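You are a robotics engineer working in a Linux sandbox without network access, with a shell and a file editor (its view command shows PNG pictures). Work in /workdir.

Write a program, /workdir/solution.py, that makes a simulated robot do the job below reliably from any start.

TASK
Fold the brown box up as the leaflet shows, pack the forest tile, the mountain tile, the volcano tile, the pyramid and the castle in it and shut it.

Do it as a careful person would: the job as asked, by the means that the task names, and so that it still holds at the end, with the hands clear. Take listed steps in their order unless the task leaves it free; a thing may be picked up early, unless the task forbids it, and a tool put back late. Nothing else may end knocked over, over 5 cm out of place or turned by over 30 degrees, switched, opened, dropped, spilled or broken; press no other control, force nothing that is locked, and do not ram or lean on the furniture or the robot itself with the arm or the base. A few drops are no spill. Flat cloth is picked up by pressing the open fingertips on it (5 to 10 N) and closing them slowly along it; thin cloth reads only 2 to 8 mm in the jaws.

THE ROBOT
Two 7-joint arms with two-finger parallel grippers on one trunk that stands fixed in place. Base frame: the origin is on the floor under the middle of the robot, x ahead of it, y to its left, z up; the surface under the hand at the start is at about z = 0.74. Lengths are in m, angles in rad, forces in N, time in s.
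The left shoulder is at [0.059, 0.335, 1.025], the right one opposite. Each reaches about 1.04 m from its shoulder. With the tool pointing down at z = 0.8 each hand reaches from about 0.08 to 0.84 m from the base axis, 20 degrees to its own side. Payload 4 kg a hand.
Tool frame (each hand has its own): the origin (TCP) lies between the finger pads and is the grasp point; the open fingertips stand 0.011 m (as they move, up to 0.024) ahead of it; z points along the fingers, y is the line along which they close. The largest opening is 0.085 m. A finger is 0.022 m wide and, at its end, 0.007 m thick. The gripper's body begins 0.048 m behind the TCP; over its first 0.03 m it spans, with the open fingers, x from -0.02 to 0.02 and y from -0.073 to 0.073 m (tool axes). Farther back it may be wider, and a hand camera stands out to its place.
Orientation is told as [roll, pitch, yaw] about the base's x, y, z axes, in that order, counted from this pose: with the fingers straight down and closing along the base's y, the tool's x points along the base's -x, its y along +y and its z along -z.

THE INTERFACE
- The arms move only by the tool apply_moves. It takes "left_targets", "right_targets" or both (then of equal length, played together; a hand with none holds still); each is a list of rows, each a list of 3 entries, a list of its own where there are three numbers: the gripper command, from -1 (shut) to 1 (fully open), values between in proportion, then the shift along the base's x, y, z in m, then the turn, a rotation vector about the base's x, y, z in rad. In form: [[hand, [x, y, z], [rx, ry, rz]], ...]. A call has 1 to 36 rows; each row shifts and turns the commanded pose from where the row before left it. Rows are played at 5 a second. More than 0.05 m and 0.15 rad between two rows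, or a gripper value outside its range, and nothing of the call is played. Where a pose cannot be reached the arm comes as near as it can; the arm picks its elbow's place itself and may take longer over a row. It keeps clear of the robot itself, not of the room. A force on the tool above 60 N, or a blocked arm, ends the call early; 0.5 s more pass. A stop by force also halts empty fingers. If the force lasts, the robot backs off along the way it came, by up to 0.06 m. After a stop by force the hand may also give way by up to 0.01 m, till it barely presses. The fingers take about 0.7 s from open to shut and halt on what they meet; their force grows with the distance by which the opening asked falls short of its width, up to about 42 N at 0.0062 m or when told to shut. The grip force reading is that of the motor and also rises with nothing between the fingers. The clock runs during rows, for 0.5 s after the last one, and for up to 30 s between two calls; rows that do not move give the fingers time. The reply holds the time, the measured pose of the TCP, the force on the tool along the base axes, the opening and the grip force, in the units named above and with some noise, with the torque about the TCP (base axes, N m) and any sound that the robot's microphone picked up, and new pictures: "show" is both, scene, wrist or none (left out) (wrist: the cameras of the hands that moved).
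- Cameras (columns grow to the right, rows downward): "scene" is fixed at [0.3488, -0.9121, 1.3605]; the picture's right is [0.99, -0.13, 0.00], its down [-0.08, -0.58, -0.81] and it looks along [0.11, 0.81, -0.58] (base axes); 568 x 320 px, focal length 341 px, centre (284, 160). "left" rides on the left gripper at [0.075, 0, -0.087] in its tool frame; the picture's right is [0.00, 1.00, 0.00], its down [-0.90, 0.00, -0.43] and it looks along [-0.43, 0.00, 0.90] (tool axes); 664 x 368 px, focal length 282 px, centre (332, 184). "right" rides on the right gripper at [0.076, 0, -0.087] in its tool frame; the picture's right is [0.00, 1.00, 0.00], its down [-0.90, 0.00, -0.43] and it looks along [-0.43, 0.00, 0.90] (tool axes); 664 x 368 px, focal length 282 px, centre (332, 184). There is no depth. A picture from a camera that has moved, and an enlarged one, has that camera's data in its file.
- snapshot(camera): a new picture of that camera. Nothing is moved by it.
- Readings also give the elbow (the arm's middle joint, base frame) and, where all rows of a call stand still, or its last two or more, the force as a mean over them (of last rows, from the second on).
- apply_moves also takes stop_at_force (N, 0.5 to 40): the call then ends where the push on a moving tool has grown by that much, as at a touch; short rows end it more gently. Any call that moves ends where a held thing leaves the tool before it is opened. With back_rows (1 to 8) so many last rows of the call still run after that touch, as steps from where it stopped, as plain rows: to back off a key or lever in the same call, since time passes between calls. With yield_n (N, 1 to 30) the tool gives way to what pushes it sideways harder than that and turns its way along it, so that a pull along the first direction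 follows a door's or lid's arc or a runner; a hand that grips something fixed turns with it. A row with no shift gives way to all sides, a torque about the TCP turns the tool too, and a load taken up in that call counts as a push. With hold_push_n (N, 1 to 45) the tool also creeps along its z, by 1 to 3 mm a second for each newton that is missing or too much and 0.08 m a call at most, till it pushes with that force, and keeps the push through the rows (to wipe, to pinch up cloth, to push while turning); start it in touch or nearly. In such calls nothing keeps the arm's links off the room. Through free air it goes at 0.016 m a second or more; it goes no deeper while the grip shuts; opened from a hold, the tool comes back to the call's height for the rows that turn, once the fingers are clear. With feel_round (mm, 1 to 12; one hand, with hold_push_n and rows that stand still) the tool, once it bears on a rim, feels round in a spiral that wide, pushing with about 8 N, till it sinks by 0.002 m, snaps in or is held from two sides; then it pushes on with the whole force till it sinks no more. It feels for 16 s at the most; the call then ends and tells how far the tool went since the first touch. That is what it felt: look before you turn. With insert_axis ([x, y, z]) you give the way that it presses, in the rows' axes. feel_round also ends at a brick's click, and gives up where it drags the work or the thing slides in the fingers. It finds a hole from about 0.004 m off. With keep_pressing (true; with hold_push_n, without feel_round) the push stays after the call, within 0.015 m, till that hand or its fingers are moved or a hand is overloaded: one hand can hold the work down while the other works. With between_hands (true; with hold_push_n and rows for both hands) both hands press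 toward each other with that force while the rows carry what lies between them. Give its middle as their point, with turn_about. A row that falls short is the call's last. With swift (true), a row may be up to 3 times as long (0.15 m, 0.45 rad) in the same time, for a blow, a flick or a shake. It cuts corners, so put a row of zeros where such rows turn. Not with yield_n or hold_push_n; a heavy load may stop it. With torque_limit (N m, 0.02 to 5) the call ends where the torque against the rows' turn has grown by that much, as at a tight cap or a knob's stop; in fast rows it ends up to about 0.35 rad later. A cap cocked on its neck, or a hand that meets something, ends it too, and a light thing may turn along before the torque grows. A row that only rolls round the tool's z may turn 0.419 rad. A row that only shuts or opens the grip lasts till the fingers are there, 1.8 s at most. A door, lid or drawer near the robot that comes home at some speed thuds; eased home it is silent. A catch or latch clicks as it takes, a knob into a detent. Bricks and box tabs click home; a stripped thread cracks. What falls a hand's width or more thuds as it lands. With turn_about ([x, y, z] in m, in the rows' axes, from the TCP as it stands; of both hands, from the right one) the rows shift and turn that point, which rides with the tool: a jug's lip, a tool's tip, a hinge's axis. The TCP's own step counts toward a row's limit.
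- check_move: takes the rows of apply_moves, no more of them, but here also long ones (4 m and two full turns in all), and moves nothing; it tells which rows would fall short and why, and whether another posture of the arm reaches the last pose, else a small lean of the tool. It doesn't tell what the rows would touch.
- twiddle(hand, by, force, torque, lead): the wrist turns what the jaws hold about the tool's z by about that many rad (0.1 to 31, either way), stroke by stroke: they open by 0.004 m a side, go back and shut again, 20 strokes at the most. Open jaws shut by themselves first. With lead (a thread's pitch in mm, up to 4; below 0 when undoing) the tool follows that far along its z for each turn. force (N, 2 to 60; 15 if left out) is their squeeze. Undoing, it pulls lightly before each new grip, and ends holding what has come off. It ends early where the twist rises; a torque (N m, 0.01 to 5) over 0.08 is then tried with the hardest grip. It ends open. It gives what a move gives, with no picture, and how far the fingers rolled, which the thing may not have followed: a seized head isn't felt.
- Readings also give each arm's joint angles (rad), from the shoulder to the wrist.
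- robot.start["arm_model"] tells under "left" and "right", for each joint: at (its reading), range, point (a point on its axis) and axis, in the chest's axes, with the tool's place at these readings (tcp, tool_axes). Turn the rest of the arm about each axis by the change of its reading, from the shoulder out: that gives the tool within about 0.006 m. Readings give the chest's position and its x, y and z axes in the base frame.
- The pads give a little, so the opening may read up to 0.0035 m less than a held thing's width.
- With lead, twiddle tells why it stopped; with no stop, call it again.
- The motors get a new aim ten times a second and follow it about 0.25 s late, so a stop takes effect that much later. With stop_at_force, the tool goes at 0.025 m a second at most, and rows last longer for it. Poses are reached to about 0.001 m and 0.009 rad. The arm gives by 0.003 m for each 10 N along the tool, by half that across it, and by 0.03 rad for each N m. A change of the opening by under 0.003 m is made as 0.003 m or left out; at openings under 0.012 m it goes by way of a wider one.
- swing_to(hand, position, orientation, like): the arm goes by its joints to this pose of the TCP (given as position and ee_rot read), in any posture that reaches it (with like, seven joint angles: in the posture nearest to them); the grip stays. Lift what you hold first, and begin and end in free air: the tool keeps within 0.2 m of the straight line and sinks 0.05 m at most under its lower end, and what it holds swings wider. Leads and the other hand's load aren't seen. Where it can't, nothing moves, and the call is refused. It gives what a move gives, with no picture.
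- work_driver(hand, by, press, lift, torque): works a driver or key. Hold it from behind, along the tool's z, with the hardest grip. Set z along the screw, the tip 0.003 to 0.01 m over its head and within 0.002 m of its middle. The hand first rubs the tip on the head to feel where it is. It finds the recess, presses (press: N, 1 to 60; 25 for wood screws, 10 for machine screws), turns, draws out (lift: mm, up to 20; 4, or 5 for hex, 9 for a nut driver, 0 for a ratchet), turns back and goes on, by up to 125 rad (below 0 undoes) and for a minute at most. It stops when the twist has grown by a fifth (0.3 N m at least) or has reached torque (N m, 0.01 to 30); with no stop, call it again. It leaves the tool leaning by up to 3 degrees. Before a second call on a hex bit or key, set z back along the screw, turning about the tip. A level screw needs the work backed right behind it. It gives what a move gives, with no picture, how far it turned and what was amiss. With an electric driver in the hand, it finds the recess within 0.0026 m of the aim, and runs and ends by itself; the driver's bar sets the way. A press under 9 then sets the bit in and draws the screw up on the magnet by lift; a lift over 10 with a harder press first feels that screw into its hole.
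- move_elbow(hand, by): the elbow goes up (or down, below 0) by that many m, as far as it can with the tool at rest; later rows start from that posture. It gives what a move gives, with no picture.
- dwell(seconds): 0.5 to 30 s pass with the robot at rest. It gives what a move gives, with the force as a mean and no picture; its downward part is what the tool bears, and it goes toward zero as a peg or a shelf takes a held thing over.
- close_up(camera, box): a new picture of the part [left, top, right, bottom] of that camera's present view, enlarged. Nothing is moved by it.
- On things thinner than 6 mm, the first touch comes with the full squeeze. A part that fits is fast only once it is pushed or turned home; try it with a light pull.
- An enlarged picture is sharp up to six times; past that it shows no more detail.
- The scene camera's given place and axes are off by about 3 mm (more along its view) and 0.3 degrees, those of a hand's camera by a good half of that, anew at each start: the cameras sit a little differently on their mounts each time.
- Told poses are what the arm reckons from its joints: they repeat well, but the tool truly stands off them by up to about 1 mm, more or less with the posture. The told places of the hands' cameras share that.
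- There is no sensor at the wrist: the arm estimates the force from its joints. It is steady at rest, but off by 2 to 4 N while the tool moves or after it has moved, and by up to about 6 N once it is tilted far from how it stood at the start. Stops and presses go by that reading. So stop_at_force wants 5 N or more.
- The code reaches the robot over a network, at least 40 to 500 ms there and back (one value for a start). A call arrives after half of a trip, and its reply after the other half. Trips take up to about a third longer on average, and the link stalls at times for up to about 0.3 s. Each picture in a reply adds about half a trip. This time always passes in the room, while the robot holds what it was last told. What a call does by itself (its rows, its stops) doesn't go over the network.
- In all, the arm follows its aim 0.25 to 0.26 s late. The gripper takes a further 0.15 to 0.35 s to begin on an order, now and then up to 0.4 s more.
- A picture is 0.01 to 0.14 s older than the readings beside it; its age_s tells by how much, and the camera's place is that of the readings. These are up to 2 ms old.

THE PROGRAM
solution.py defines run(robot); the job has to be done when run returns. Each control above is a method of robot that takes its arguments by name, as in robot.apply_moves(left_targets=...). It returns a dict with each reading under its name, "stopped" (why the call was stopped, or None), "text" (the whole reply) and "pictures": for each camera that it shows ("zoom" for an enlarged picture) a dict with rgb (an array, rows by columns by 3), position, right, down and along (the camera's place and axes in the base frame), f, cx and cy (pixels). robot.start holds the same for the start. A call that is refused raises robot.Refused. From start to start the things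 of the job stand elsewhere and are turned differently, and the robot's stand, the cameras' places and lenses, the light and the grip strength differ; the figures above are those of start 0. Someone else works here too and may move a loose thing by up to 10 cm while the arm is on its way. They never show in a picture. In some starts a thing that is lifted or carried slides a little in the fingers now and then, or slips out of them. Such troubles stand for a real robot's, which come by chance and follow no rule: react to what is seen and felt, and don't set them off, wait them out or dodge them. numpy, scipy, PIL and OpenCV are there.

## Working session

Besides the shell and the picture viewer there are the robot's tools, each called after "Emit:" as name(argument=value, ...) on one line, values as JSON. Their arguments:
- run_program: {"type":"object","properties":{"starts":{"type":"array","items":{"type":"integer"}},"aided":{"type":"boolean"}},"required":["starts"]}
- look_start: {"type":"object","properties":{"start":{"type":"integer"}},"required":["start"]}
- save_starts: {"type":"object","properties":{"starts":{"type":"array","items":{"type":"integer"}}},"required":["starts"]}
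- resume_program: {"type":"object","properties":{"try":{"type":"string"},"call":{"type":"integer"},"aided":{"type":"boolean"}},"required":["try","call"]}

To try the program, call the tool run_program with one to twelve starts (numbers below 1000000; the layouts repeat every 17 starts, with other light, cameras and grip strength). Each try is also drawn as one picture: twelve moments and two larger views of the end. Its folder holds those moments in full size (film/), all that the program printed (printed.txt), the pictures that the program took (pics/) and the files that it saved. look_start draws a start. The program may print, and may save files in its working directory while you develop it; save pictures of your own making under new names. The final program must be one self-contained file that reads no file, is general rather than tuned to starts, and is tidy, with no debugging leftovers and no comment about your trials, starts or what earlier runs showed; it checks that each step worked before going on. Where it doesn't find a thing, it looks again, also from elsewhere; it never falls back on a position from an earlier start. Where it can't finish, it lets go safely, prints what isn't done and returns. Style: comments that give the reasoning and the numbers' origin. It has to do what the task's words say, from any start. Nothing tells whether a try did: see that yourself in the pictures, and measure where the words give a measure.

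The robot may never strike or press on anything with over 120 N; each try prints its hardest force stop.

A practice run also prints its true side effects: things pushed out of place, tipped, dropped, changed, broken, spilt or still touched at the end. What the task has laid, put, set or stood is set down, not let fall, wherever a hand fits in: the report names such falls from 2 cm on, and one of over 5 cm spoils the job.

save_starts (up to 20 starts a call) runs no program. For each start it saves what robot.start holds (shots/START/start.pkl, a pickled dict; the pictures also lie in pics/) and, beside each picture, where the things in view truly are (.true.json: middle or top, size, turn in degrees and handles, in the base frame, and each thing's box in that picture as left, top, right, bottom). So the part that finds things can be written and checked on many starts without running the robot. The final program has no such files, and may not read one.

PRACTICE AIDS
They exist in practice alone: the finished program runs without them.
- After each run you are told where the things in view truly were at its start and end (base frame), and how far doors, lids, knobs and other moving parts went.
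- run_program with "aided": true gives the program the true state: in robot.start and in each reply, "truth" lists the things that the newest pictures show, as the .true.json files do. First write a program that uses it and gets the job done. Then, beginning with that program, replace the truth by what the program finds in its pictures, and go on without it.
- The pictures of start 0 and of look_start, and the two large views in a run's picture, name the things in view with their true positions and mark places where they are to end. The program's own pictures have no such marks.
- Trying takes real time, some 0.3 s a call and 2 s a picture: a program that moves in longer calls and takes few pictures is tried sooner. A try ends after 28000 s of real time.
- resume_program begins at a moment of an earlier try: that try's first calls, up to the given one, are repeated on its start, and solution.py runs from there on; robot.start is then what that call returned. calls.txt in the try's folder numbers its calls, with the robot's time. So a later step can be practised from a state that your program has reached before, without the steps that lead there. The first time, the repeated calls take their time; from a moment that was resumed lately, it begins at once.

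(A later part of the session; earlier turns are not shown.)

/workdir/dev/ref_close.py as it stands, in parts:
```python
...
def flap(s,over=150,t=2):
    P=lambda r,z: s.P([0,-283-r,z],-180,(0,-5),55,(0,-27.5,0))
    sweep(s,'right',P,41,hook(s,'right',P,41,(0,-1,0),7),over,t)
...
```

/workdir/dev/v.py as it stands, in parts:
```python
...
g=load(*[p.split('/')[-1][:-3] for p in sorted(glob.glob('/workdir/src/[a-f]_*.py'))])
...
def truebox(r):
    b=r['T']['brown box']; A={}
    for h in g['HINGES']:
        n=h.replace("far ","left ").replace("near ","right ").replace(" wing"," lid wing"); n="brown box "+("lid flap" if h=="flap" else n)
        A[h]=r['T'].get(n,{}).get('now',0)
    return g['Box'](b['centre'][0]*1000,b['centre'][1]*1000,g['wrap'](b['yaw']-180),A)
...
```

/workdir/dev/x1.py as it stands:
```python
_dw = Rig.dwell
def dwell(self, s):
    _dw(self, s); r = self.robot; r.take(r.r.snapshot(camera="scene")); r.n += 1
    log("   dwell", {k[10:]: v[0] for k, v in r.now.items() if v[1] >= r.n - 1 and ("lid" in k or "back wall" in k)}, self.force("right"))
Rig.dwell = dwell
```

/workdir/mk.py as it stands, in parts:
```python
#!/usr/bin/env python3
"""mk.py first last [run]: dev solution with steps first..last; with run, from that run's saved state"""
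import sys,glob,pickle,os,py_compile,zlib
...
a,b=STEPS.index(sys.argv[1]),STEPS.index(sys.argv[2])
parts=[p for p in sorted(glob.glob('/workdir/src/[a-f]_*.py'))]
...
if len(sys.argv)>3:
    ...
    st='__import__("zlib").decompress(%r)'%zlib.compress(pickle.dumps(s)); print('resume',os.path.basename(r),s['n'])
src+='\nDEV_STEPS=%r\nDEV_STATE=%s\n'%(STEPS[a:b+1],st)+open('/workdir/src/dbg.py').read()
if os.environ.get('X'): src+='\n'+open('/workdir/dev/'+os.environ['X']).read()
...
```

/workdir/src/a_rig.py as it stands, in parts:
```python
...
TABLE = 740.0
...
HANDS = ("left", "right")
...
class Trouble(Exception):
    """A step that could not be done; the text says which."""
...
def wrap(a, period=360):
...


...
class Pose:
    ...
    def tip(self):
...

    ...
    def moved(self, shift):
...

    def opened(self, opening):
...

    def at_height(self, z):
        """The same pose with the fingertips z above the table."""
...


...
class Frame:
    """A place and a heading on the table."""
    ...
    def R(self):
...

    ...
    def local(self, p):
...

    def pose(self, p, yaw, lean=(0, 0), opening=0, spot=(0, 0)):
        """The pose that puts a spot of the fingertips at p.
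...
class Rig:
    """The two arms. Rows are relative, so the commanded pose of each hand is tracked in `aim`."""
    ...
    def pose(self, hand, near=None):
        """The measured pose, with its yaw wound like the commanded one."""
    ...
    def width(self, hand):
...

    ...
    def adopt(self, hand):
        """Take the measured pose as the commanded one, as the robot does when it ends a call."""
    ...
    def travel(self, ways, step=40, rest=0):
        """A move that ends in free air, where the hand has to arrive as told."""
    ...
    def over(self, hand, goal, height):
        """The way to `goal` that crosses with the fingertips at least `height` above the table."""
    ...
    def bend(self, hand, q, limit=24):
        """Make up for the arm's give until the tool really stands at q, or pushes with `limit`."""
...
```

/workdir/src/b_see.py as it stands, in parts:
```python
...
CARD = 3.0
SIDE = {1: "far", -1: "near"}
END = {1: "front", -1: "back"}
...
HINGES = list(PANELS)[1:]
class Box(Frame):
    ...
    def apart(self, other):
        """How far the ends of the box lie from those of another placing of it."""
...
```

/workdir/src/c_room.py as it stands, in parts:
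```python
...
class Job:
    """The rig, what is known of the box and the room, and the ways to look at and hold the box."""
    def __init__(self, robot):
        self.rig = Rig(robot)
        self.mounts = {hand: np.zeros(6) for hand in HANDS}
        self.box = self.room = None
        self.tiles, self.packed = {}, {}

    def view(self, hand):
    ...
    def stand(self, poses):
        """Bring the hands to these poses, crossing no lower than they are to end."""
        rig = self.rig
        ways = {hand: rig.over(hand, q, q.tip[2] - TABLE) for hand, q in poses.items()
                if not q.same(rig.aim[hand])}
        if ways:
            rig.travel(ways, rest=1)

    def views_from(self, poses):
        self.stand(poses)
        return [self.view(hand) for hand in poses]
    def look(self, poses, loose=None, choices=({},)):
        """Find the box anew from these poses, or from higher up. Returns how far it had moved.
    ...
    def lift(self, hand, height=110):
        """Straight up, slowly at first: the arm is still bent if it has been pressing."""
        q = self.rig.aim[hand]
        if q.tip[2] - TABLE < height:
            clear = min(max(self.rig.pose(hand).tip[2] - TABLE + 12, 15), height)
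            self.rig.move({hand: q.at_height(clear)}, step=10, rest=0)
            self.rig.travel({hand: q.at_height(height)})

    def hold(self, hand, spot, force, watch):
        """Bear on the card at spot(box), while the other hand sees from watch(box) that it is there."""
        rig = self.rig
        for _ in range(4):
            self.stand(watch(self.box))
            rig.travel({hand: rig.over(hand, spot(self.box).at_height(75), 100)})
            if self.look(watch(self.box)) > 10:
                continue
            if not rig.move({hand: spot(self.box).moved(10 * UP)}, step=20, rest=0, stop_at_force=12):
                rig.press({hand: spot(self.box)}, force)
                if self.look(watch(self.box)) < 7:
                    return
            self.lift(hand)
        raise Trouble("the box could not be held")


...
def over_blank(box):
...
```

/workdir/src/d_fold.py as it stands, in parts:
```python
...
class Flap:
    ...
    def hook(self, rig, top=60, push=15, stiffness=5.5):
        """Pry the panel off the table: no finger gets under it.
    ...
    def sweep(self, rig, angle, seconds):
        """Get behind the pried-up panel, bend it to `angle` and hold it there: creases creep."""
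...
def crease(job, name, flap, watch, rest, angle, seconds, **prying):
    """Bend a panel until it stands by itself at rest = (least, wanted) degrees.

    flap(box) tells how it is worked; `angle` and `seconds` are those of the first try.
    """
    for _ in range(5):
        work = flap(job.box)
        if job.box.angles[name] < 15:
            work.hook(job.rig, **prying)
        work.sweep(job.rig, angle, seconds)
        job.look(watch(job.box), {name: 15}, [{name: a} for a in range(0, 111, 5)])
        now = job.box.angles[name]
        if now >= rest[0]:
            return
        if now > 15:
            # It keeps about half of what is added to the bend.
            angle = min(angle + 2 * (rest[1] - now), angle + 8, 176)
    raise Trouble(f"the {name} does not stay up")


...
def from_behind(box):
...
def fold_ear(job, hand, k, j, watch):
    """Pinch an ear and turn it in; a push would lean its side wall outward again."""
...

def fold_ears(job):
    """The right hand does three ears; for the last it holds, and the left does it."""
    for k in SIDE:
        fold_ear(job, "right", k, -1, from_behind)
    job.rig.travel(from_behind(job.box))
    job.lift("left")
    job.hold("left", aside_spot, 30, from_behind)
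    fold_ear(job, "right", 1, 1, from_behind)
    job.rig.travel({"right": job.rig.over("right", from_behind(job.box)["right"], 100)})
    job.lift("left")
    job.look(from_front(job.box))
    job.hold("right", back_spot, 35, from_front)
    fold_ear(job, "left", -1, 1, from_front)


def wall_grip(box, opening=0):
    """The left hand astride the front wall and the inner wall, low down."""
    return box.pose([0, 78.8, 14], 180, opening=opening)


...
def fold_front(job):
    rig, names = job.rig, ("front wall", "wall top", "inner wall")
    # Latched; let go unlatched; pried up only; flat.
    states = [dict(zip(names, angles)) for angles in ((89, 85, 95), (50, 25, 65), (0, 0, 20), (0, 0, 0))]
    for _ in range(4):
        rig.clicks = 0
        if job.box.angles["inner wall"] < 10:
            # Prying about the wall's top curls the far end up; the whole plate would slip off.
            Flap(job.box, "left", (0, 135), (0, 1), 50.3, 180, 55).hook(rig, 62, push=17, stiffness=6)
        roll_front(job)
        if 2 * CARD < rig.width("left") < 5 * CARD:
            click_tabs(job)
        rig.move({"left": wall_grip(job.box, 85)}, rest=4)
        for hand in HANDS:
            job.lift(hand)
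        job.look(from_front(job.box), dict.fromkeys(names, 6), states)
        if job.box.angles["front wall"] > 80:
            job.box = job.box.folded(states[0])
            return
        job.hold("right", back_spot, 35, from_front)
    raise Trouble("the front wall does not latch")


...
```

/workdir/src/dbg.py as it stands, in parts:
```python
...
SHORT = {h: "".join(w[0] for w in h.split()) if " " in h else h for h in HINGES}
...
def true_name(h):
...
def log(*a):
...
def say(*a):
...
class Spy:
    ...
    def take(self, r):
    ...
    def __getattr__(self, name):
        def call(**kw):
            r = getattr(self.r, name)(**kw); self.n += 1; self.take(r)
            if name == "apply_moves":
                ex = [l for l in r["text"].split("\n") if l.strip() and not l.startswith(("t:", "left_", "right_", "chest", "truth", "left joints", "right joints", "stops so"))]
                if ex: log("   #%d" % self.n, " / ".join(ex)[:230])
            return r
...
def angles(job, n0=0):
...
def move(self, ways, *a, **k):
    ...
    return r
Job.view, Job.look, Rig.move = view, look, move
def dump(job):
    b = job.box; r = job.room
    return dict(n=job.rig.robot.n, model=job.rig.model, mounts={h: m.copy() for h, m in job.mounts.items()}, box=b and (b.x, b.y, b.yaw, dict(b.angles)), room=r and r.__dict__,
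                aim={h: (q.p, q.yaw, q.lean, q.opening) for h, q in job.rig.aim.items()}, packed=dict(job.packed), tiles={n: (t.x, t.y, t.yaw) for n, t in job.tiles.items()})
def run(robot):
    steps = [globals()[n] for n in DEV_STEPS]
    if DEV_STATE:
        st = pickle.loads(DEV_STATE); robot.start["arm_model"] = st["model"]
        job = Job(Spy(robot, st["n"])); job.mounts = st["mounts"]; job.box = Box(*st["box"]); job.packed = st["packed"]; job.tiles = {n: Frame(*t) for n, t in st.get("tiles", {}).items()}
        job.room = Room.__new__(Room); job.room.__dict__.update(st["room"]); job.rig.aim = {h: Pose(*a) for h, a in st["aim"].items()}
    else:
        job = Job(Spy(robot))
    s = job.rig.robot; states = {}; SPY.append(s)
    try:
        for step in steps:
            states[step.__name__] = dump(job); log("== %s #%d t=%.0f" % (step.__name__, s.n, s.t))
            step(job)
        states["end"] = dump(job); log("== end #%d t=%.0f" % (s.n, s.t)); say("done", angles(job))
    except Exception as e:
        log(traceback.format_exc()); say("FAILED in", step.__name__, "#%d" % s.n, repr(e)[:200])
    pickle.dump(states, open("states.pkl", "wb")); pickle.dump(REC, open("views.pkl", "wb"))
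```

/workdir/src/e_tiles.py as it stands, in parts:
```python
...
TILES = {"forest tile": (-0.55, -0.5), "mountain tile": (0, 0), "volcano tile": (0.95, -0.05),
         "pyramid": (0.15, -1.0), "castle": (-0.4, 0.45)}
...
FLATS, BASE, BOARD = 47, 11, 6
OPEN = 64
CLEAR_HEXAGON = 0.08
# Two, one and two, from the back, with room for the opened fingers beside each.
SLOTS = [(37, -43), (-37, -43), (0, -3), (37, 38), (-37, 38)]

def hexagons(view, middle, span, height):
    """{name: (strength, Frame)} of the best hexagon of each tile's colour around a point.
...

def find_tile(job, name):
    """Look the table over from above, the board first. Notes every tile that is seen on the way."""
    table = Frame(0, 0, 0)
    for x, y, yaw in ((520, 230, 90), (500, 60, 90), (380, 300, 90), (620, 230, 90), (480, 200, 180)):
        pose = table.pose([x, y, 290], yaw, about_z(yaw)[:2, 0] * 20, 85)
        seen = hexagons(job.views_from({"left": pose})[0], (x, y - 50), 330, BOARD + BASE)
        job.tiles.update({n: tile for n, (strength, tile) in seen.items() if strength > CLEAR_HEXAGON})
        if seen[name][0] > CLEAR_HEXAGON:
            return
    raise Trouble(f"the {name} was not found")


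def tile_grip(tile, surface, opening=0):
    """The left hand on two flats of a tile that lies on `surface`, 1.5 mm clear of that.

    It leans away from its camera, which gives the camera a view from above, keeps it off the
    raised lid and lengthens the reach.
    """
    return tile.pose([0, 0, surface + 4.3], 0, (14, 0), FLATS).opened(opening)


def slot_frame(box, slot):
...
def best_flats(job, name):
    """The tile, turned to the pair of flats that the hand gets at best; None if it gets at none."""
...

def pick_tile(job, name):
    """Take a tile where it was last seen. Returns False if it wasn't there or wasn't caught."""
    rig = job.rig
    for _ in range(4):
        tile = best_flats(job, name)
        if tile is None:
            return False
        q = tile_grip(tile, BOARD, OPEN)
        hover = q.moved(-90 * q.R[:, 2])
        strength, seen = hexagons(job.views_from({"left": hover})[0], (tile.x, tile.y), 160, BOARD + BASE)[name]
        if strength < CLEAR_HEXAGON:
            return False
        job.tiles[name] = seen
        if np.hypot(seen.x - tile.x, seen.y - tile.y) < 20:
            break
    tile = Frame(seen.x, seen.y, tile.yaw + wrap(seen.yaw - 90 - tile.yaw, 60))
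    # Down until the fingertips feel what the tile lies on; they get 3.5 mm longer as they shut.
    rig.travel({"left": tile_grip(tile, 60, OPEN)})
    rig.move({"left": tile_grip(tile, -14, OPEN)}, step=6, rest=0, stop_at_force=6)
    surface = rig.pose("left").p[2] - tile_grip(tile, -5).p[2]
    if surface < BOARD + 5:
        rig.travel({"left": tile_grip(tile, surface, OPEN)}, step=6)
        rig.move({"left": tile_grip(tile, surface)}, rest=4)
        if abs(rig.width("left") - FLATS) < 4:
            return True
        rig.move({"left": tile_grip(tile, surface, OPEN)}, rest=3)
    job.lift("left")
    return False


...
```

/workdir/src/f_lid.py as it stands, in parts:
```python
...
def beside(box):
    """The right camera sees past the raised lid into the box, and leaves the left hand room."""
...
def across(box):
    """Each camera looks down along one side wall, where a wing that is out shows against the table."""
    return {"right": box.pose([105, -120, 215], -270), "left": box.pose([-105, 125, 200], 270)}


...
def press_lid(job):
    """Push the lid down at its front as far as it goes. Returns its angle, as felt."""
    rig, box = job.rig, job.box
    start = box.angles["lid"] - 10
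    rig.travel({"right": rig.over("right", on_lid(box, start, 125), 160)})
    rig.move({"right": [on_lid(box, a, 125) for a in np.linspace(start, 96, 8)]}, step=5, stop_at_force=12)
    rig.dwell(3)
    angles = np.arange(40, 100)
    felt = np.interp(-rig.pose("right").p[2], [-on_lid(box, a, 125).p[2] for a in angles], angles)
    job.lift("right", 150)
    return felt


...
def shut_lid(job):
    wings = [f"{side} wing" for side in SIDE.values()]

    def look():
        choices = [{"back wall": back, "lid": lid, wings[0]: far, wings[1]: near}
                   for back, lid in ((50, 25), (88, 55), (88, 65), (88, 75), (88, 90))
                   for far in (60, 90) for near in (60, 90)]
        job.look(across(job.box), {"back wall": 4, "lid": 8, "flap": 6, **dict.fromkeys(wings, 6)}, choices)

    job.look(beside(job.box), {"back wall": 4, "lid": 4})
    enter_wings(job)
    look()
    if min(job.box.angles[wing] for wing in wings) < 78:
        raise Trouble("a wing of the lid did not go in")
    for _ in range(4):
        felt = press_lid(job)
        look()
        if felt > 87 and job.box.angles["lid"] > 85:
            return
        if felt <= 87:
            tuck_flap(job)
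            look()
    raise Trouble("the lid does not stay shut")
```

Emit:
resume_program(try="062_start47", call=322, aided=true)

```text
start 47: the program ran to its end; ended at 803 s after 14 calls; force stops 0; side effects: none; picture: runs/063_start47/film.png
truly, at the start (base frame, m): brown box middle [0.548, -0.238, 0.741], turned 178.0 degrees; forest tile middle [0.51, 0.067, 0.756], turned 163.0 degrees; brown box inside top [0.548, -0.24, 0.743], turned 178.0 degrees; mountain tile middle [0.591, 0.041, 0.756], turned 163.0 degrees; volcano tile middle [0.672, 0.016, 0.756], turned 163.0 degrees; pyramid middle [0.572, 0.131, 0.756], turned 163.0 degrees; castle middle [0.657, 0.104, 0.756], turned 163.0 degrees; tile board middle [0.603, 0.08, 0.743], turned -107.0 degrees; brown box right front ear middle [0.431, -0.127, 0.741], turned to -0.0 degrees (shut 90.0, open 0.0); brown box right side middle [0.427, -0.234, 0.741], turned to 0.0 degrees (shut 90.0, open 0.0); brown box front wall middle [0.552, -0.132, 0.741], turned to -0.0 degrees (shut 90.0, open 0.0); brown box wall top middle [0.553, -0.104, 0.741], turned to -0.0 degrees (shut 90.0, open 0.0); brown box right back ear middle [0.424, -0.34, 0.741], turned to 0.0 degrees (shut 90.0, open 0.0); brown box inner wall middle [0.553, -0.077, 0.741], turned to -0.0 degrees (shut 90.0, open 0.0); brown box back wall middle [0.545, -0.345, 0.741], turned to -0.0 degrees (shut 90.0, open 0.0); flannel middle [0.776, 0.3, 0.756], its own corners [[0.892, 0.35, 0.741], [0.828, 0.267, 0.741], [0.698, 0.231, 0.741], [0.702, 0.381, 0.741]], 33% lying open
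truly, at the end (base frame, m): brown box middle [0.554, -0.133, 0.741], turned -176.0 degrees; volcano tile middle [0.554, -0.135, 0.753], turned 152.0 degrees; pyramid middle [0.588, -0.091, 0.753], turned 153.0 degrees; castle middle [0.516, -0.094, 0.753], turned 153.0 degrees; brown box lid flap middle [0.551, -0.077, 0.857], turned to 94.0 degrees (shut 90.0, open 0.0); brown box right lid wing middle [0.461, -0.143, 0.818], turned to 86.6 degrees (shut 90.0, open 0.0); brown box wall top middle [0.549, -0.055, 0.791], turned to 82.1 degrees (shut 90.0, open 0.0); brown box left lid wing middle [0.647, -0.132, 0.818], turned to 86.6 degrees (shut 90.0, open 0.0); brown box lid middle [0.555, -0.15, 0.832], turned to 56.3 degrees (shut 90.0, open 0.0); brown box front wall middle [0.549, -0.052, 0.766], turned to 89.5 degrees (shut 90.0, open 0.0); brown box inner wall middle [0.55, -0.059, 0.767], turned to 96.9 degrees (shut 90.0, open 0.0); brown box right side middle [0.457, -0.139, 0.766], turned to 88.8 degrees (shut 90.0, open 0.0); brown box back wall middle [0.559, -0.214, 0.766], turned to 90.5 degrees (shut 90.0, open 0.0); brown box left side middle [0.651, -0.127, 0.766], turned to 88.8 degrees (shut 90.0, open 0.0); tile board middle [0.599, 0.078, 0.743], turned -107.0 degrees; box leaflet middle [0.922, -0.179, 0.873], turned -99.0 degrees
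truly, parts that move: brown box right front ear turns from 90 (shut) to 0 (open) degrees: -0 at the start, -0 to -0 on the way, -0 at the end; brown box right side turns from 90 (shut) to 0 (open) degrees: 0 at the start, 0 to 88.8 on the way, 88.8 at the end; brown box front wall turns from 90 (shut) to 0 (open) degrees: -0 at the start, -0 to 89.5 on the way, 89.5 at the end; brown box wall top turns from 90 (shut) to 0 (open) degrees: -0 at the start, -0 to 82.3 on the way, 82.1 at the end; brown box right back ear turns from 90 (shut) to 0 (open) degrees: 0 at the start, 0 to 90.1 on the way, 87.1 at the end; brown box inner wall turns from 90 (shut) to 0 (open) degrees: -0 at the start, -0 to 96.9 on the way, 96.9 at the end; brown box back wall turns from 90 (shut) to 0 (open) degrees: -0 at the start, -0 to 90.5 on the way, 90.5 at the end; brown box lid turns from 90 (shut) to 0 (open) degrees: 0 at the start, -0.2 to 56.3 on the way, 56.3 at the end
FAILED in shut_lid #336 Trouble('a wing of the lid did not go in')
```

```bash
cd /workdir && ./L 063 | tail -12; cat dev/v.py; python3 dev/v.py 063 335,336 1 2
```

```text
     #327 r F[ 8.6 -0.3 -1.6] e[ 2.1 -2.4 -0.1] w80.7
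     #327 l F[-6.9 -2.9 -0.2] e[-3.9  0.  -0.4] w0.0
     #328 r F[4.2 0.5 5. ] e[ 1.4 -3.   3.3] w81.0
      fit 0.62
      fit 0.63
  look #336 [ 556.1 -134.7    3.1] err [ 2.1 -1.7 -0.9] bw 91/90 lid 56/56 flap 91/94 fW 58/87 nW 89/87
Traceback (most recent call last):
  File "solution.py", line 1615, in run
  File "solution.py", line 1502, in shut_lid
<run_path>.Trouble: a wing of the lid did not go in

FAILED in shut_lid #336 Trouble('a wing of the lid did not go in')
"v.py run n1,n2.. [scale cols]: recorded views with the model that was held after them"
from t_see import *
import glob
g=load(*[p.split('/')[-1][:-3] for p in sorted(glob.glob('/workdir/src/[a-f]_*.py'))])
np.set_printoptions(precision=1,suppress=True,linewidth=200)
def rec_view(r): return views_of(g,{**r['reply'],'pictures':{r['hand']:r['picture']}},{r['hand']:r['mount']},[r['hand']])[0]
def recs(run): return pickle.load(open(glob.glob('/workdir/runs/'+run+'*')[0]+'/views.pkl','rb'))
def truebox(r):
    b=r['T']['brown box']; A={}
    for h in g['HINGES']:
        n=h.replace("far ","left ").replace("near ","right ").replace(" wing"," lid wing"); n="brown box "+("lid flap" if h=="flap" else n)
        A[h]=r['T'].get(n,{}).get('now',0)
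    return g['Box'](b['centre'][0]*1000,b['centre'][1]*1000,g['wrap'](b['yaw']-180),A)
if __name__=='__main__':
    R=recs(sys.argv[1]); ims=[]
    for n in map(int,sys.argv[2].split(',')):
        i=[k for k,r in enumerate(R) if r['n']<=n][-1]; v=rec_view(R[i]); B=g['Box'](*R[min(i+1,len(R)-1)]['box'])
        B,q=g['fit_box']([v],B,{}); print(R[i]['n'],v.hand,v.mount,np.array([B.x,B.y,B.yaw]),round(q,2),R[i]['T'].get('brown box',{}).get('centre'))
        ims.append(draw(g,v,B))
    grid(ims,int(sys.argv[4]) if len(sys.argv)>4 else 2,float(sys.argv[3]) if len(sys.argv)>3 else 1)
335 right [-0.7 -0.2  0.6 -0.1 -0.   0.3] [ 541.2 -136.9   19.5] 0.0 [0.554, -0.133, 0.741]
336 left [ 0.3 -1.1  3.   0.1 -0.3  0.3] [ 557.4 -135.     3.2] 0.7 [0.554, -0.133, 0.741]
```

View /workdir/pics/m.png

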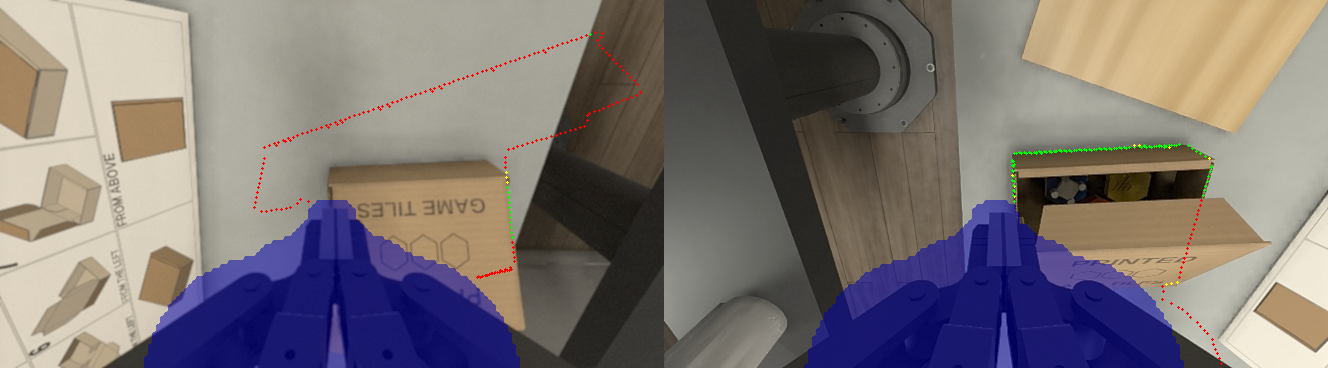

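```bash
cd /workdir && python3 - <<'E'
p='src/f_lid.py'; s=open(p).read()
s=s.replace('''    """Each camera looks down along one side wall, where a wing that is out shows against the table."""
    return {"right": box.pose([105, -120, 215], -270), "left": box.pose([-105, 125, 200], 270)}
''','''    """Each camera hangs over one side wall, where a wing that is out shows against the table."""
    return {"right": box.pose([60, -90, 215], -180, (-15, -10)), "left": box.pose([-60, 70, 215], 0, (15, 10))}
''')
open(p,'w').write(s)
p='dev/v.py'; s=open(p).read()
s=s.replace("B=g['Box'](*R[min(i+1,len(R)-1)]['box'])","B=g['Box'](*R[min(i+1,len(R)-1)]['box']) if not os.environ.get('T') else truebox(R[i])").replace("import glob","import glob,os")
open(p,'w').write(s)
E
X=x1.py ./mk.py shut_lid shut_lid 062_start47
```

```text
resume 062_start47 322
ok
```

Emit:
resume_program(try="062_start47", call=322, aided=true)

```text
start 47: the program ran to its end; ended at 990 s after 91 calls; force stops 0; side effects: none; picture: runs/064_start47/film.png
truly, at the start (base frame, m): brown box middle [0.548, -0.238, 0.741], turned 178.0 degrees; forest tile middle [0.51, 0.067, 0.756], turned 163.0 degrees; brown box inside top [0.548, -0.24, 0.743], turned 178.0 degrees; mountain tile middle [0.591, 0.041, 0.756], turned 163.0 degrees; volcano tile middle [0.672, 0.016, 0.756], turned 163.0 degrees; pyramid middle [0.572, 0.131, 0.756], turned 163.0 degrees; castle middle [0.657, 0.104, 0.756], turned 163.0 degrees; tile board middle [0.603, 0.08, 0.743], turned -107.0 degrees; brown box right front ear middle [0.431, -0.127, 0.741], turned to -0.0 degrees (shut 90.0, open 0.0); brown box right side middle [0.427, -0.234, 0.741], turned to 0.0 degrees (shut 90.0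, open 0.0); brown box front wall middle [0.552, -0.132, 0.741], turned to -0.0 degrees (shut 90.0, open 0.0); brown box wall top middle [0.553, -0.104, 0.741], turned to -0.0 degrees (shut 90.0, open 0.0); brown box right back ear middle [0.424, -0.34, 0.741], turned to 0.0 degrees (shut 90.0, open 0.0); brown box inner wall middle [0.553, -0.077, 0.741], turned to -0.0 degrees (shut 90.0, open 0.0); brown box back wall middle [0.545, -0.345, 0.741], turned to -0.0 degrees (shut 90.0, open 0.0); flannel middle [0.776, 0.3, 0.756], its own corners [[0.892, 0.35, 0.741], [0.828, 0.267, 0.741], [0.698, 0.231, 0.741], [0.702, 0.381, 0.741]], 33% lying open
truly, at the end (base frame, m): brown box middle [0.56, -0.129, 0.741], turned -177.0 degrees; brown box wall top middle [0.555, -0.051, 0.791], turned to 81.9 degrees (shut 90.0, open 0.0); brown box lid middle [0.56, -0.133, 0.793], turned to 87.6 degrees (shut 90.0, open 0.0); brown box lid flap middle [0.556, -0.058, 0.776], turned to 94.3 degrees (shut 90.0, open 0.0); brown box inner wall middle [0.556, -0.054, 0.767], turned to 97.2 degrees (shut 90.0, open 0.0); brown box back wall middle [0.565, -0.21, 0.766], turned to 90.5 degrees (shut 90.0, open 0.0); brown box front wall middle [0.555, -0.047, 0.766], turned to 89.5 degrees (shut 90.0, open 0.0); brown box right lid wing middle [0.467, -0.135, 0.774], turned to 87.6 degrees (shut 90.0, open 0.0); brown box left lid wing middle [0.653, -0.124, 0.774], turned to 87.6 degrees (shut 90.0, open 0.0); brown box right side middle [0.463, -0.135, 0.766], turned to 89.1 degrees (shut 90.0, open 0.0); brown box left side middle [0.657, -0.123, 0.766], turned to 89.1 degrees (shut 90.0, open 0.0); brown box left front ear middle [0.623, -0.047, 0.766], turned to 89.6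 degrees (shut 90.0, open 0.0); brown box right back ear middle [0.496, -0.211, 0.766], turned to 90.0 degrees (shut 90.0, open 0.0); tile board middle [0.599, 0.078, 0.743], turned -107.0 degrees; box leaflet middle [0.922, -0.179, 0.873], turned -99.0 degrees
truly, parts that move: brown box right front ear turns from 90 (shut) to 0 (open) degrees: -0 at the start, -0 to -0 on the way, -0 at the end; brown box right side turns from 90 (shut) to 0 (open) degrees: 0 at the start, 0 to 89.1 on the way, 89.1 at the end; brown box front wall turns from 90 (shut) to 0 (open) degrees: -0 at the start, -0 to 90.4 on the way, 89.5 at the end; brown box wall top turns from 90 (shut) to 0 (open) degrees: -0 at the start, -0 to 82.2 on the way, 81.9 at the end; brown box right back ear turns from 90 (shut) to 0 (open) degrees: 0 at the start, 0 to 90 on the way, 90 at the end; brown box inner wall turns from 90 (shut) to 0 (open) degrees: -0 at the start, -0 to 97.2 on the way, 97.2 at the end; brown box back wall turns from 90 (shut) to 0 (open) degrees: -0 at the start, -0 to 90.5 on the way, 90.5 at the end; brown box right lid wing turns from 90 (shut) to 0 (open) degrees: 53 at the start, 53 to 98.5 on the way, 87.6 at the end
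FAILED in shut_lid #413 Trouble('the lid does not stay shut')
```

```bash
cd /workdir && ./L 064 | tail -42
```

```text
== shut_lid #322 t=767
  look #323 [ 544.3 -147.1    0.6] err [ 0.3  0.9 -0.4] bw 43/? lid 17/16 flap 97/94 fW 52/? nW 53/53
     #327 r F[ 8.6 -1.5 -0.8] e[ 1.8 -2.2  0.2] w80.7
     #327 l F[-8.  -2.6 -0.7] e[-4.4  0.3 -0.6] w0.0
     #328 r F[ 4.  -0.4  4.5] e[ 1.8 -2.2  2.8] w81.0
      fit 0.77
      fit 0.74
  look #335 [ 559.4 -130.8    2.6] err [ 2.4  2.2 -0.4] bw 90/90 lid 59/56 flap 97/94 fW 84/87 nW 90/87
   dwell {'right lid wing': 87.1, 'lid flap': 94.0, 'lid': 73.5, 'left lid wing': 87.1, 'back wall': 90.5} [ 1.5 -0.4  1.9]
  look #344 [ 559.1 -129.6    2.7] err [ 1.1  1.4 -0.3] bw 90/90 lid 74/74 flap 98/94 fW 90/87 nW 90/87
     #346 r F[-2.8 -3.8 14.9] e[ 1.2 -1.   7.9] w0.0
     #347 l F[-5.1  2.7  0.1] e[-0.5  3.9  1.8] w0.0
     #348 l F[-2.9  1.3  0.4] e[0.4 3.6 2.2] w0.0
     #348 r F[-3.2 -5.2 19.8] e[ 1.5 -2.1 11.3] w0.0
  look #354 [ 559.7 -129.1    3. ] err [ 0.7  1.9 -0. ] bw 90/90 lid 88/86 flap 98/95 fW 90/88 nW 90/88
   dwell {'right lid wing': 87.6, 'lid flap': 94.7, 'lid': 87.6, 'left lid wing': 87.6, 'back wall': 90.5} [ 0.9 -1.4  3.6]
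  look #363 [ 560.1 -128.5    2.9] err [ 1.1  1.5 -0.1] bw 90/90 lid 88/88 flap 98/95 fW 90/88 nW 90/88
     #364 l F[-0.8 -3.2 -4.8] e[ 1.2  3.2 -0. ] w0.0
     #368 r F[-2.1 -1.2  8.1] e[ 0.1 -0.6  3.7] w0.0
  look #374 [ 560.4 -128.     3. ] err [0.4 2.  0. ] bw 90/90 lid 88/88 flap 98/95 fW 90/88 nW 90/88
   dwell {'right lid wing': 87.6, 'lid flap': 94.6, 'lid': 87.6, 'left lid wing': 87.6, 'back wall': 90.4} [ 3.6 -1.1  2.8]
  look #383 [ 561.3 -127.5    3.1] err [1.3 1.5 0.1] bw 90/90 lid 88/88 flap 98/95 fW 90/88 nW 90/88
     #386 l F[-1.7 -2.8 -3.1] e[2.6 0.9 0.6] w0.0
     #387 l F[-1.7 -1.4 -4. ] e[2.7 1.3 0.2] w0.0
     #387 r F[-0.5 -1.9 10.2] e[-1.2 -1.3  3.6] w0.0
     #391 l F[-2.1 -0.7 -1.4] e[2.6 1.1 0.1] w0.0
  look #394 [ 560.6 -127.4    3. ] err [0.6 1.6 0. ] bw 90/90 lid 88/88 flap 98/94 fW 90/88 nW 90/88
   dwell {'right lid wing': 87.6, 'lid flap': 94.3, 'lid': 87.7, 'left lid wing': 87.6, 'back wall': 90.4} [ 0.7 -1.4  2.7]
  look #403 [ 560.7 -127.3    3. ] err [0.7 1.7 0. ] bw 90/90 lid 88/88 flap 98/94 fW 90/88 nW 90/88
     #407 r F[ 1.  -1.8  8.5] e[-0.   0.2  3.6] w0.0
  look #413 [ 561.8 -127.1    3. ] err [1.8 1.9 0. ] bw 90/90 lid 88/88 flap 98/94 fW 90/88 nW 90/88
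Traceback (most recent call last):
  File "solution.py", line 1615, in run
  File "solution.py", line 1511, in shut_lid
<run_path>.Trouble: the lid does not stay shut

FAILED in shut_lid #413 Trouble('the lid does not stay shut')
```

```bash
cd /workdir && python3 - <<'E'
p='src/c_room.py'; s=open(p).read()
s=s.replace('''        self.tiles, self.packed = {}, {}
''','''        self.holds, self.tiles, self.packed = {}, {}, {}
''')
s=s.replace('''        q = self.rig.aim[hand]
        if q.tip[2] - TABLE < height:
            clear''','''        q = self.rig.aim[hand]
        self.holds.pop(hand, None)
        if q.tip[2] - TABLE < height:
            clear''')
s=s.replace('''        rig = self.rig
        for _ in range(4):
            self.stand(watch(self.box))
            rig.travel({hand: rig.over(hand, spot(self.box).at_height(75), 100)})''','''        rig = self.rig
        if self.holds.get(hand) is spot:
            return
        for holder in list(self.holds):
            self.lift(holder)
        for _ in range(4):
            self.stand(watch(self.box))
            rig.travel({hand: rig.over(hand, spot(self.box).at_height(75), 100)})''')
s=s.replace('''                if self.look(watch(self.box)) < 7:
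                    return''','''                if self.look(watch(self.box)) < 7:
                    self.holds[hand] = spot
                    return''')
open(p,'w').write(s)

p='src/d_fold.py'; s=open(p).read()
s=s.replace('''    for _ in range(5):
        work = flap(job.box)
        if job.box.angles[name] < 15:
            work.hook(job.rig, **prying)
        work.sweep(job.rig, angle, seconds)
        job.look(watch(job.box), {name: 15}, [{name: a} for a in range(0, 111, 5)])
        now = job.box.angles[name]
        if now >= rest[0]:
            return
        if now > 15:
            # It keeps about half of what is added to the bend.
            angle = min(angle + 2 * (rest[1] - now), angle + 8, 176)
    raise Trouble(f"the {name} does not stay up")
''','''    for _ in range(5):
        if job.box.angles[name] >= rest[0]:
            return
        work = flap(job.box)
        if job.box.angles[name] < 15:
            work.hook(job.rig, **prying)
        work.sweep(job.rig, angle, seconds)
        job.look(watch(job.box), {name: 15}, [{name: a} for a in range(0, 111, 5)])
        if job.box.angles[name] > 15:
            # It keeps about half of what is added to the bend.
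            angle = min(angle + 2 * (rest[1] - job.box.angles[name]), angle + 8, 176)
    if job.box.angles[name] < rest[0] - 3:
        raise Trouble(f"the {name} does not stay up")
''')
old=s[s.index("def fold_ears(job):"):s.index("def wall_grip(")]
s=s.replace(old,'''def fold_ears(job):
    """The right hand does three ears; for the last it holds, and the left does it."""
    for k, j, spot in ((1, -1, floor_spot), (-1, -1, floor_spot), (1, 1, aside_spot)):
        if job.box.angles[f"{SIDE[k]} {END[j]} ear"] < 80:
            job.hold("left", spot, 30, from_behind)
            fold_ear(job, "right", k, j, from_behind)
    if job.box.angles["near front ear"] < 80:
        job.hold("right", back_spot, 35, from_front)
        fold_ear(job, "left", -1, 1, from_front)


''')
s=s.replace('''        rig.clicks = 0
        if job.box.angles["inner wall"] < 10:''','''        job.hold("right", back_spot, 35, from_front)
        rig.clicks = 0
        if job.box.angles["inner wall"] < 10:''')
s=s.replace('''            return
        job.hold("right", back_spot, 35, from_front)
    raise Trouble("the front''','''            return
    raise Trouble("the front''')
open(p,'w').write(s)

p='src/e_tiles.py'; s=open(p).read()
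s=s.replace('''# Two, one and two, from the back, with room for the opened fingers beside each.
SLOTS = [(37, -43), (-37, -43), (0, -3), (37, 38), (-37, 38)]''','''# Two, one and two, from the back: 6 mm apart, with room for the opened fingers at the sides and
# 9 mm at the front, where the lid's flap comes down.
SLOTS = [(37, -47), (-37, -47), (0, -7.5), (37, 32), (-37, 32)]''')
open(p,'w').write(s)
E
sed -n '/^def hold/,$p' src/c_room.py | head -5; grep -n "def hold" -A22 src/c_room.py
```

```text
146:    def hold(self, hand, spot, force, watch):
147-        """Bear on the card at spot(box), while the other hand sees from watch(box) that it is there."""
148-        rig = self.rig
149-        if self.holds.get(hand) is spot:
150-            return
151-        for holder in list(self.holds):
152-            self.lift(holder)
153-        for _ in range(4):
154-            self.stand(watch(self.box))
155-            rig.travel({hand: rig.over(hand, spot(self.box).at_height(75), 100)})
156-            if self.look(watch(self.box)) > 10:
157-                continue
158-            if not rig.move({hand: spot(self.box).moved(10 * UP)}, step=20, rest=0, stop_at_force=12):
159-                rig.press({hand: spot(self.box)}, force)
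160-                if self.look(watch(self.box)) < 7:
161-                    self.holds[hand] = spot
162-                    return
163-            self.lift(hand)
164-        raise Trouble("the box could not be held")
165-
166-
167-def floor_spot(box):
168-    """The left hand on the front of the floor, leaning out of the right hand's way."""
```

```bash
cd /workdir && python3 - <<'E'
p='src/c_room.py'; s=open(p).read()
s=s.replace('''        for holder in list(self.holds):
            self.lift(holder)
        for _ in range(4):
            self.stand(watch(self.box))
''','''        for other in set(self.holds) - {hand}:
            self.lift(other)
        for _ in range(4):
            self.stand(watch(self.box))
            self.lift(hand, 70)
''')
s=s.replace('''                    return
            self.lift(hand)
        raise Trouble("the box could not be held")''','''                    return
        raise Trouble("the box could not be held")''')
open(p,'w').write(s)

p='src/d_fold.py'; s=open(p).read()
s=s.replace('''        job.hold("right", back_spot, 35, from_front)
        fold_ear(job, "left", -1, 1, from_front)''','''        job.stand(from_behind(job.box))
        job.hold("right", back_spot, 35, from_front)
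        fold_ear(job, "left", -1, 1, from_front)''')
open(p,'w').write(s)

p='src/e_tiles.py'; s=open(p).read()
s=s[:s.index("def find_tile(")]+'''def inside(box, tile):
    return bool(np.all(abs(box.local([tile.x, tile.y, 0])[:2]) < [80, 65]))


def find_tile(job, name):
    """Look the table over from above, the board first. Notes every tile that is seen on the way."""
    box = job.box
    for x, y, yaw in ((520, 230, 90), (box.x, box.y + 70, 90), (380, 300, 90), (620, 230, 90),
                      (480, 200, 180), (400, 130, 90), (620, 110, 90)):
        pose = Frame(x, y, yaw).pose([0, 0, 290], 0, (20, 0), 85)
        seen = hexagons(job.views_from({"left": pose})[0], (x, y - 50), 330, BOARD + BASE)
        job.tiles.update({n: tile for n, (strength, tile) in seen.items()
                          if strength > CLEAR_HEXAGON and n not in job.packed})
        if name in job.tiles:
            return
    raise Trouble(f"the {name} was not found")


'''+s[s.index("def tile_grip("):s.index("def pick_tile(")]+'''def see_tile(job, name, tile):
    """Look for a tile from straight above the grip on `tile`. Returns its Frame, or None."""
    surface = CARD if inside(job.box, tile) else BOARD
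    q = tile_grip(tile, surface, OPEN)
    view = job.views_from({"left": q.moved(-90 * q.R[:, 2])})[0]
    strength, seen = hexagons(view, (tile.x, tile.y), 160, surface + BASE)[name]
    return seen if strength > CLEAR_HEXAGON else None


def pick_tile(job, name):
    """Take a tile where it was last seen. Returns False if it wasn't there or wasn't caught."""
    rig = job.rig
    for _ in range(4):
        tile = best_flats(job, name)
        seen = tile and see_tile(job, name, tile)
        if not seen:
            return False
        job.tiles[name] = seen
        if np.hypot(seen.x - tile.x, seen.y - tile.y) < 20:
            break
    tile = Frame(seen.x, seen.y, tile.yaw + wrap(seen.yaw - 90 - tile.yaw, 60))
    # Down until the fingertips feel what the tile lies on; they get 3.5 mm longer as they shut.
    rig.travel({"left": tile_grip(tile, 60, OPEN)})
    rig.move({"left": tile_grip(tile, -14, OPEN)}, step=6, rest=0, stop_at_force=6)
    surface = rig.pose("left").p[2] - tile_grip(tile, -5).p[2]
    if surface < BOARD + 5:
        rig.travel({"left": tile_grip(tile, surface, OPEN)}, step=6)
        rig.move({"left": tile_grip(tile, surface)}, rest=4)
        if abs(rig.width("left") - FLATS) < 4:
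            return True
        rig.move({"left": tile_grip(tile, surface, OPEN)}, rest=3)
    return False


def carry(job, way, **options):
    """Take the tile along a way. Returns whether it is still in the hand."""
    stopped = job.rig.move({"left": way}, carrying=True, **options)
    return "left the tool" not in (stopped or "") and job.rig.width("left") > FLATS - 10


def place_tile(job, name, slot):
    """Bring the held tile over the front wall and set it down by touch. Returns whether it held."""
    rig, wall = job.rig, 62
    # Low over the other tiles, so that a tile that slips has not far to fall.
    height = wall if job.box.local(rig.aim["left"].tip)[1] < 125 else 34
    gate = tile_grip(slot_frame(job.box, (slot[0], 135)), height)
    if not carry(job, rig.over("left", gate, height + 4.3), step=25):
        return False
    for _ in range(3):
        job.look(beside(job.box), {"back wall": 3, "lid": 3})
        place = slot_frame(job.box, slot)
        if not (carry(job, rig.over("left", tile_grip(place, wall), wall + 4.3), step=25)
                and carry(job, tile_grip(place, -10), step=5, rest=0, stop_at_force=5)):
            return False
        down = rig.pose("left").p[2] - tile_grip(place, 0).p[2]
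        # Any higher than on another tile, it has come down on a wall: the box was moved.
        if down < 30:
            rig.move({"left": tile_grip(place, down + 1, FLATS + 6)}, rest=4)
            job.tiles[name] = place
            return True
        if not carry(job, rig.over("left", gate.at_height(wall + 4.3), wall + 4.3), step=25):
            return False
    raise Trouble(f"the {name} could not be set down in the box")


def pack_tile(job, name):
    """Bring a tile into the next free slot; one that slips is looked for and taken again."""
    rig = job.rig
    free = [slot for slot in SLOTS if slot not in job.packed.values()]
    for _ in range(8):
        if name not in job.tiles:
            find_tile(job, name)
        tile = job.tiles[name]
        if inside(job.box, tile):
            misses = np.linalg.norm(job.box.local([tile.x, tile.y, 0])[:2] - free, axis=1)
            if misses.min() < 6 or not best_flats(job, name):
                job.packed[name] = free[np.argmin(misses)]
                return
        placed = pick_tile(job, name) and place_tile(job, name, free[0])
        job.lift("left", 90)
        if placed:
            job.tiles[name] = see_tile(job, name, job.tiles[name]) or job.tiles[name]
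        else:
            del job.tiles[name]
        rig.travel({"left": rig.over("left", tile_grip(slot_frame(job.box, (0, 150)), 100, OPEN), 100)})
    raise Trouble(f"the {name} could not be packed")


def pack_tiles(job):
    for name in TILES:
        if name not in job.packed:
            pack_tile(job, name)
'''
open(p,'w').write(s)

p='src/f_lid.py'; s=open(p).read()
s=s.replace("np.linspace(start, 96, 8)]}, step=5, stop_at_force=12)","np.linspace(start, 95, 8)]}, step=5, stop_at_force=10)")
s=s.replace('''        if felt > 87 and job.box.angles["lid"] > 85:
            return
        if felt <= 87:
''','''        if felt > 82 and job.box.angles["lid"] > 84:
            return
        if felt <= 82:
''')
open(p,'w').write(s)
E
cat > src/g_main.py <<'E'
# ---------------------------------------------------------------------------------------------
# The job

STEPS = [("finding the blank", find_blank), ("moving it to a free place", make_room),
         ("folding the sides", fold_sides), ("folding the ears", fold_ears),
         ("rolling the front wall over", fold_front), ("moving the box nearer", slide_box),
         ("creasing the wings and the flap", crease_lid), ("raising the back wall", raise_lid),
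         ("packing the tiles", pack_tiles), ("shutting the lid", shut_lid)]


def let_go(job):
    """Set down a tile that is in the hand, let go of any card and take both hands up and apart."""
    rig = job.rig
    rig.dwell(0.5)
    for hand in HANDS:
        rig.adopt(hand)
        if rig.aim[hand].opening == 0 and rig.width(hand) > FLATS - 10:
            rig.move({hand: rig.aim[hand].at_height(-5)}, step=5, carrying=True, stop_at_force=5)
        if rig.aim[hand].opening == 0 and rig.width(hand) > 0.8:
            rig.move({hand: rig.aim[hand].opened(min(rig.width(hand) + 20, 85))}, rest=4)
    for hand in sorted(HANDS, key=lambda hand: -rig.aim[hand].tip[2]):
        # A hand that is laid over may be under a panel, so it first draws back along itself.
        q = rig.aim[hand]
        if np.linalg.norm(q.lean) > 40:
            rig.move({hand: q.moved(-70 * q.R[:, 2])}, step=15, rest=0)
        job.lift(hand, 215)
    if job.box:
        job.stand({hand: q.at_height(215) for hand, q in over_blank(job.box).items()})


def attempt(job, step):
    """Do a step; each takes up the work where it stands, so it can be begun again after a mishap.

    Returns what went wrong in the end, or None.
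    """
    mishaps = (Trouble, job.rig.robot.Refused)
    for _ in range(3):
        try:
            return step(job)
        except mishaps as error:
            reason = str(error)
        try:
            let_go(job)
        except mishaps as error:
            return f"{reason}; then, on letting go, {error}"
    return reason


def run(robot):
    job = Job(robot)
    for k, (_, step) in enumerate(STEPS):
        reason = attempt(job, step)
        if reason:
            print(f"Stopped: {reason}. Not done: {', '.join(name for name, _ in STEPS[k:])}.")
            return
    print("The box is folded, the five tiles are in it and the lid is shut.")
E
python3 - <<'E'
p='/workdir/mk.py'; s=open(p).read()
s=s.replace("[a-f]_*.py","[a-g]_*.py"); open(p,'w').write(s)
p='/workdir/src/dbg.py'; s=open(p).read()
s=s.replace('''            step(job)
''','''            why = attempt(job, step)
            if why: raise Trouble(why)
''')
s=s.replace('''Job.view, Job.look, Rig.move = view, look, move
''','''Job.view, Job.look, Rig.move = view, look, move
_let = let_go
def let_go(job):
    log(traceback.format_exc()) if 0 else 0; say("  MISHAP #%d" % job.rig.robot.n, LAST[-1] if LAST else "?"); _let(job)
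LAST = []
_ti = Trouble.__init__
def ti(self, *a):
    _ti(self, *a); LAST.append("%s @%s" % (a[0][:150], "/".join(f.name for f in traceback.extract_stack()[-6:-1])))
Trouble.__init__ = ti
''')
s=s.replace('''            r = getattr(self.r, name)(**kw); self.n += 1; self.take(r)''','''            try: r = getattr(self.r, name)(**kw)
            except self.Refused as e:
                LAST.append("refused " + str(e)[:200] + " @" + "/".join(f.name for f in traceback.extract_stack()[-7:-1])); raise
            self.n += 1; self.take(r)''')
s=s.replace("packed=dict(job.packed),","packed=dict(job.packed), holds={h: f.__name__ for h, f in job.holds.items()},")
s=s.replace('''job.packed = st["packed"];''','''job.packed = st["packed"]; job.holds = {h: globals()[f] for h, f in st.get("holds", {}).items()};''')
s=s.replace('''say("done", angles(job))''','''say("done t=%.0f" % s.t, " ".join("%s %.0f" % (SHORT[h], s.now[true_name(h)][0]) for h in HINGES if true_name(h) in s.now))''')
open(p,'w').write(s)
E
./mk.py find_blank shut_lid
```

```text
ok
```

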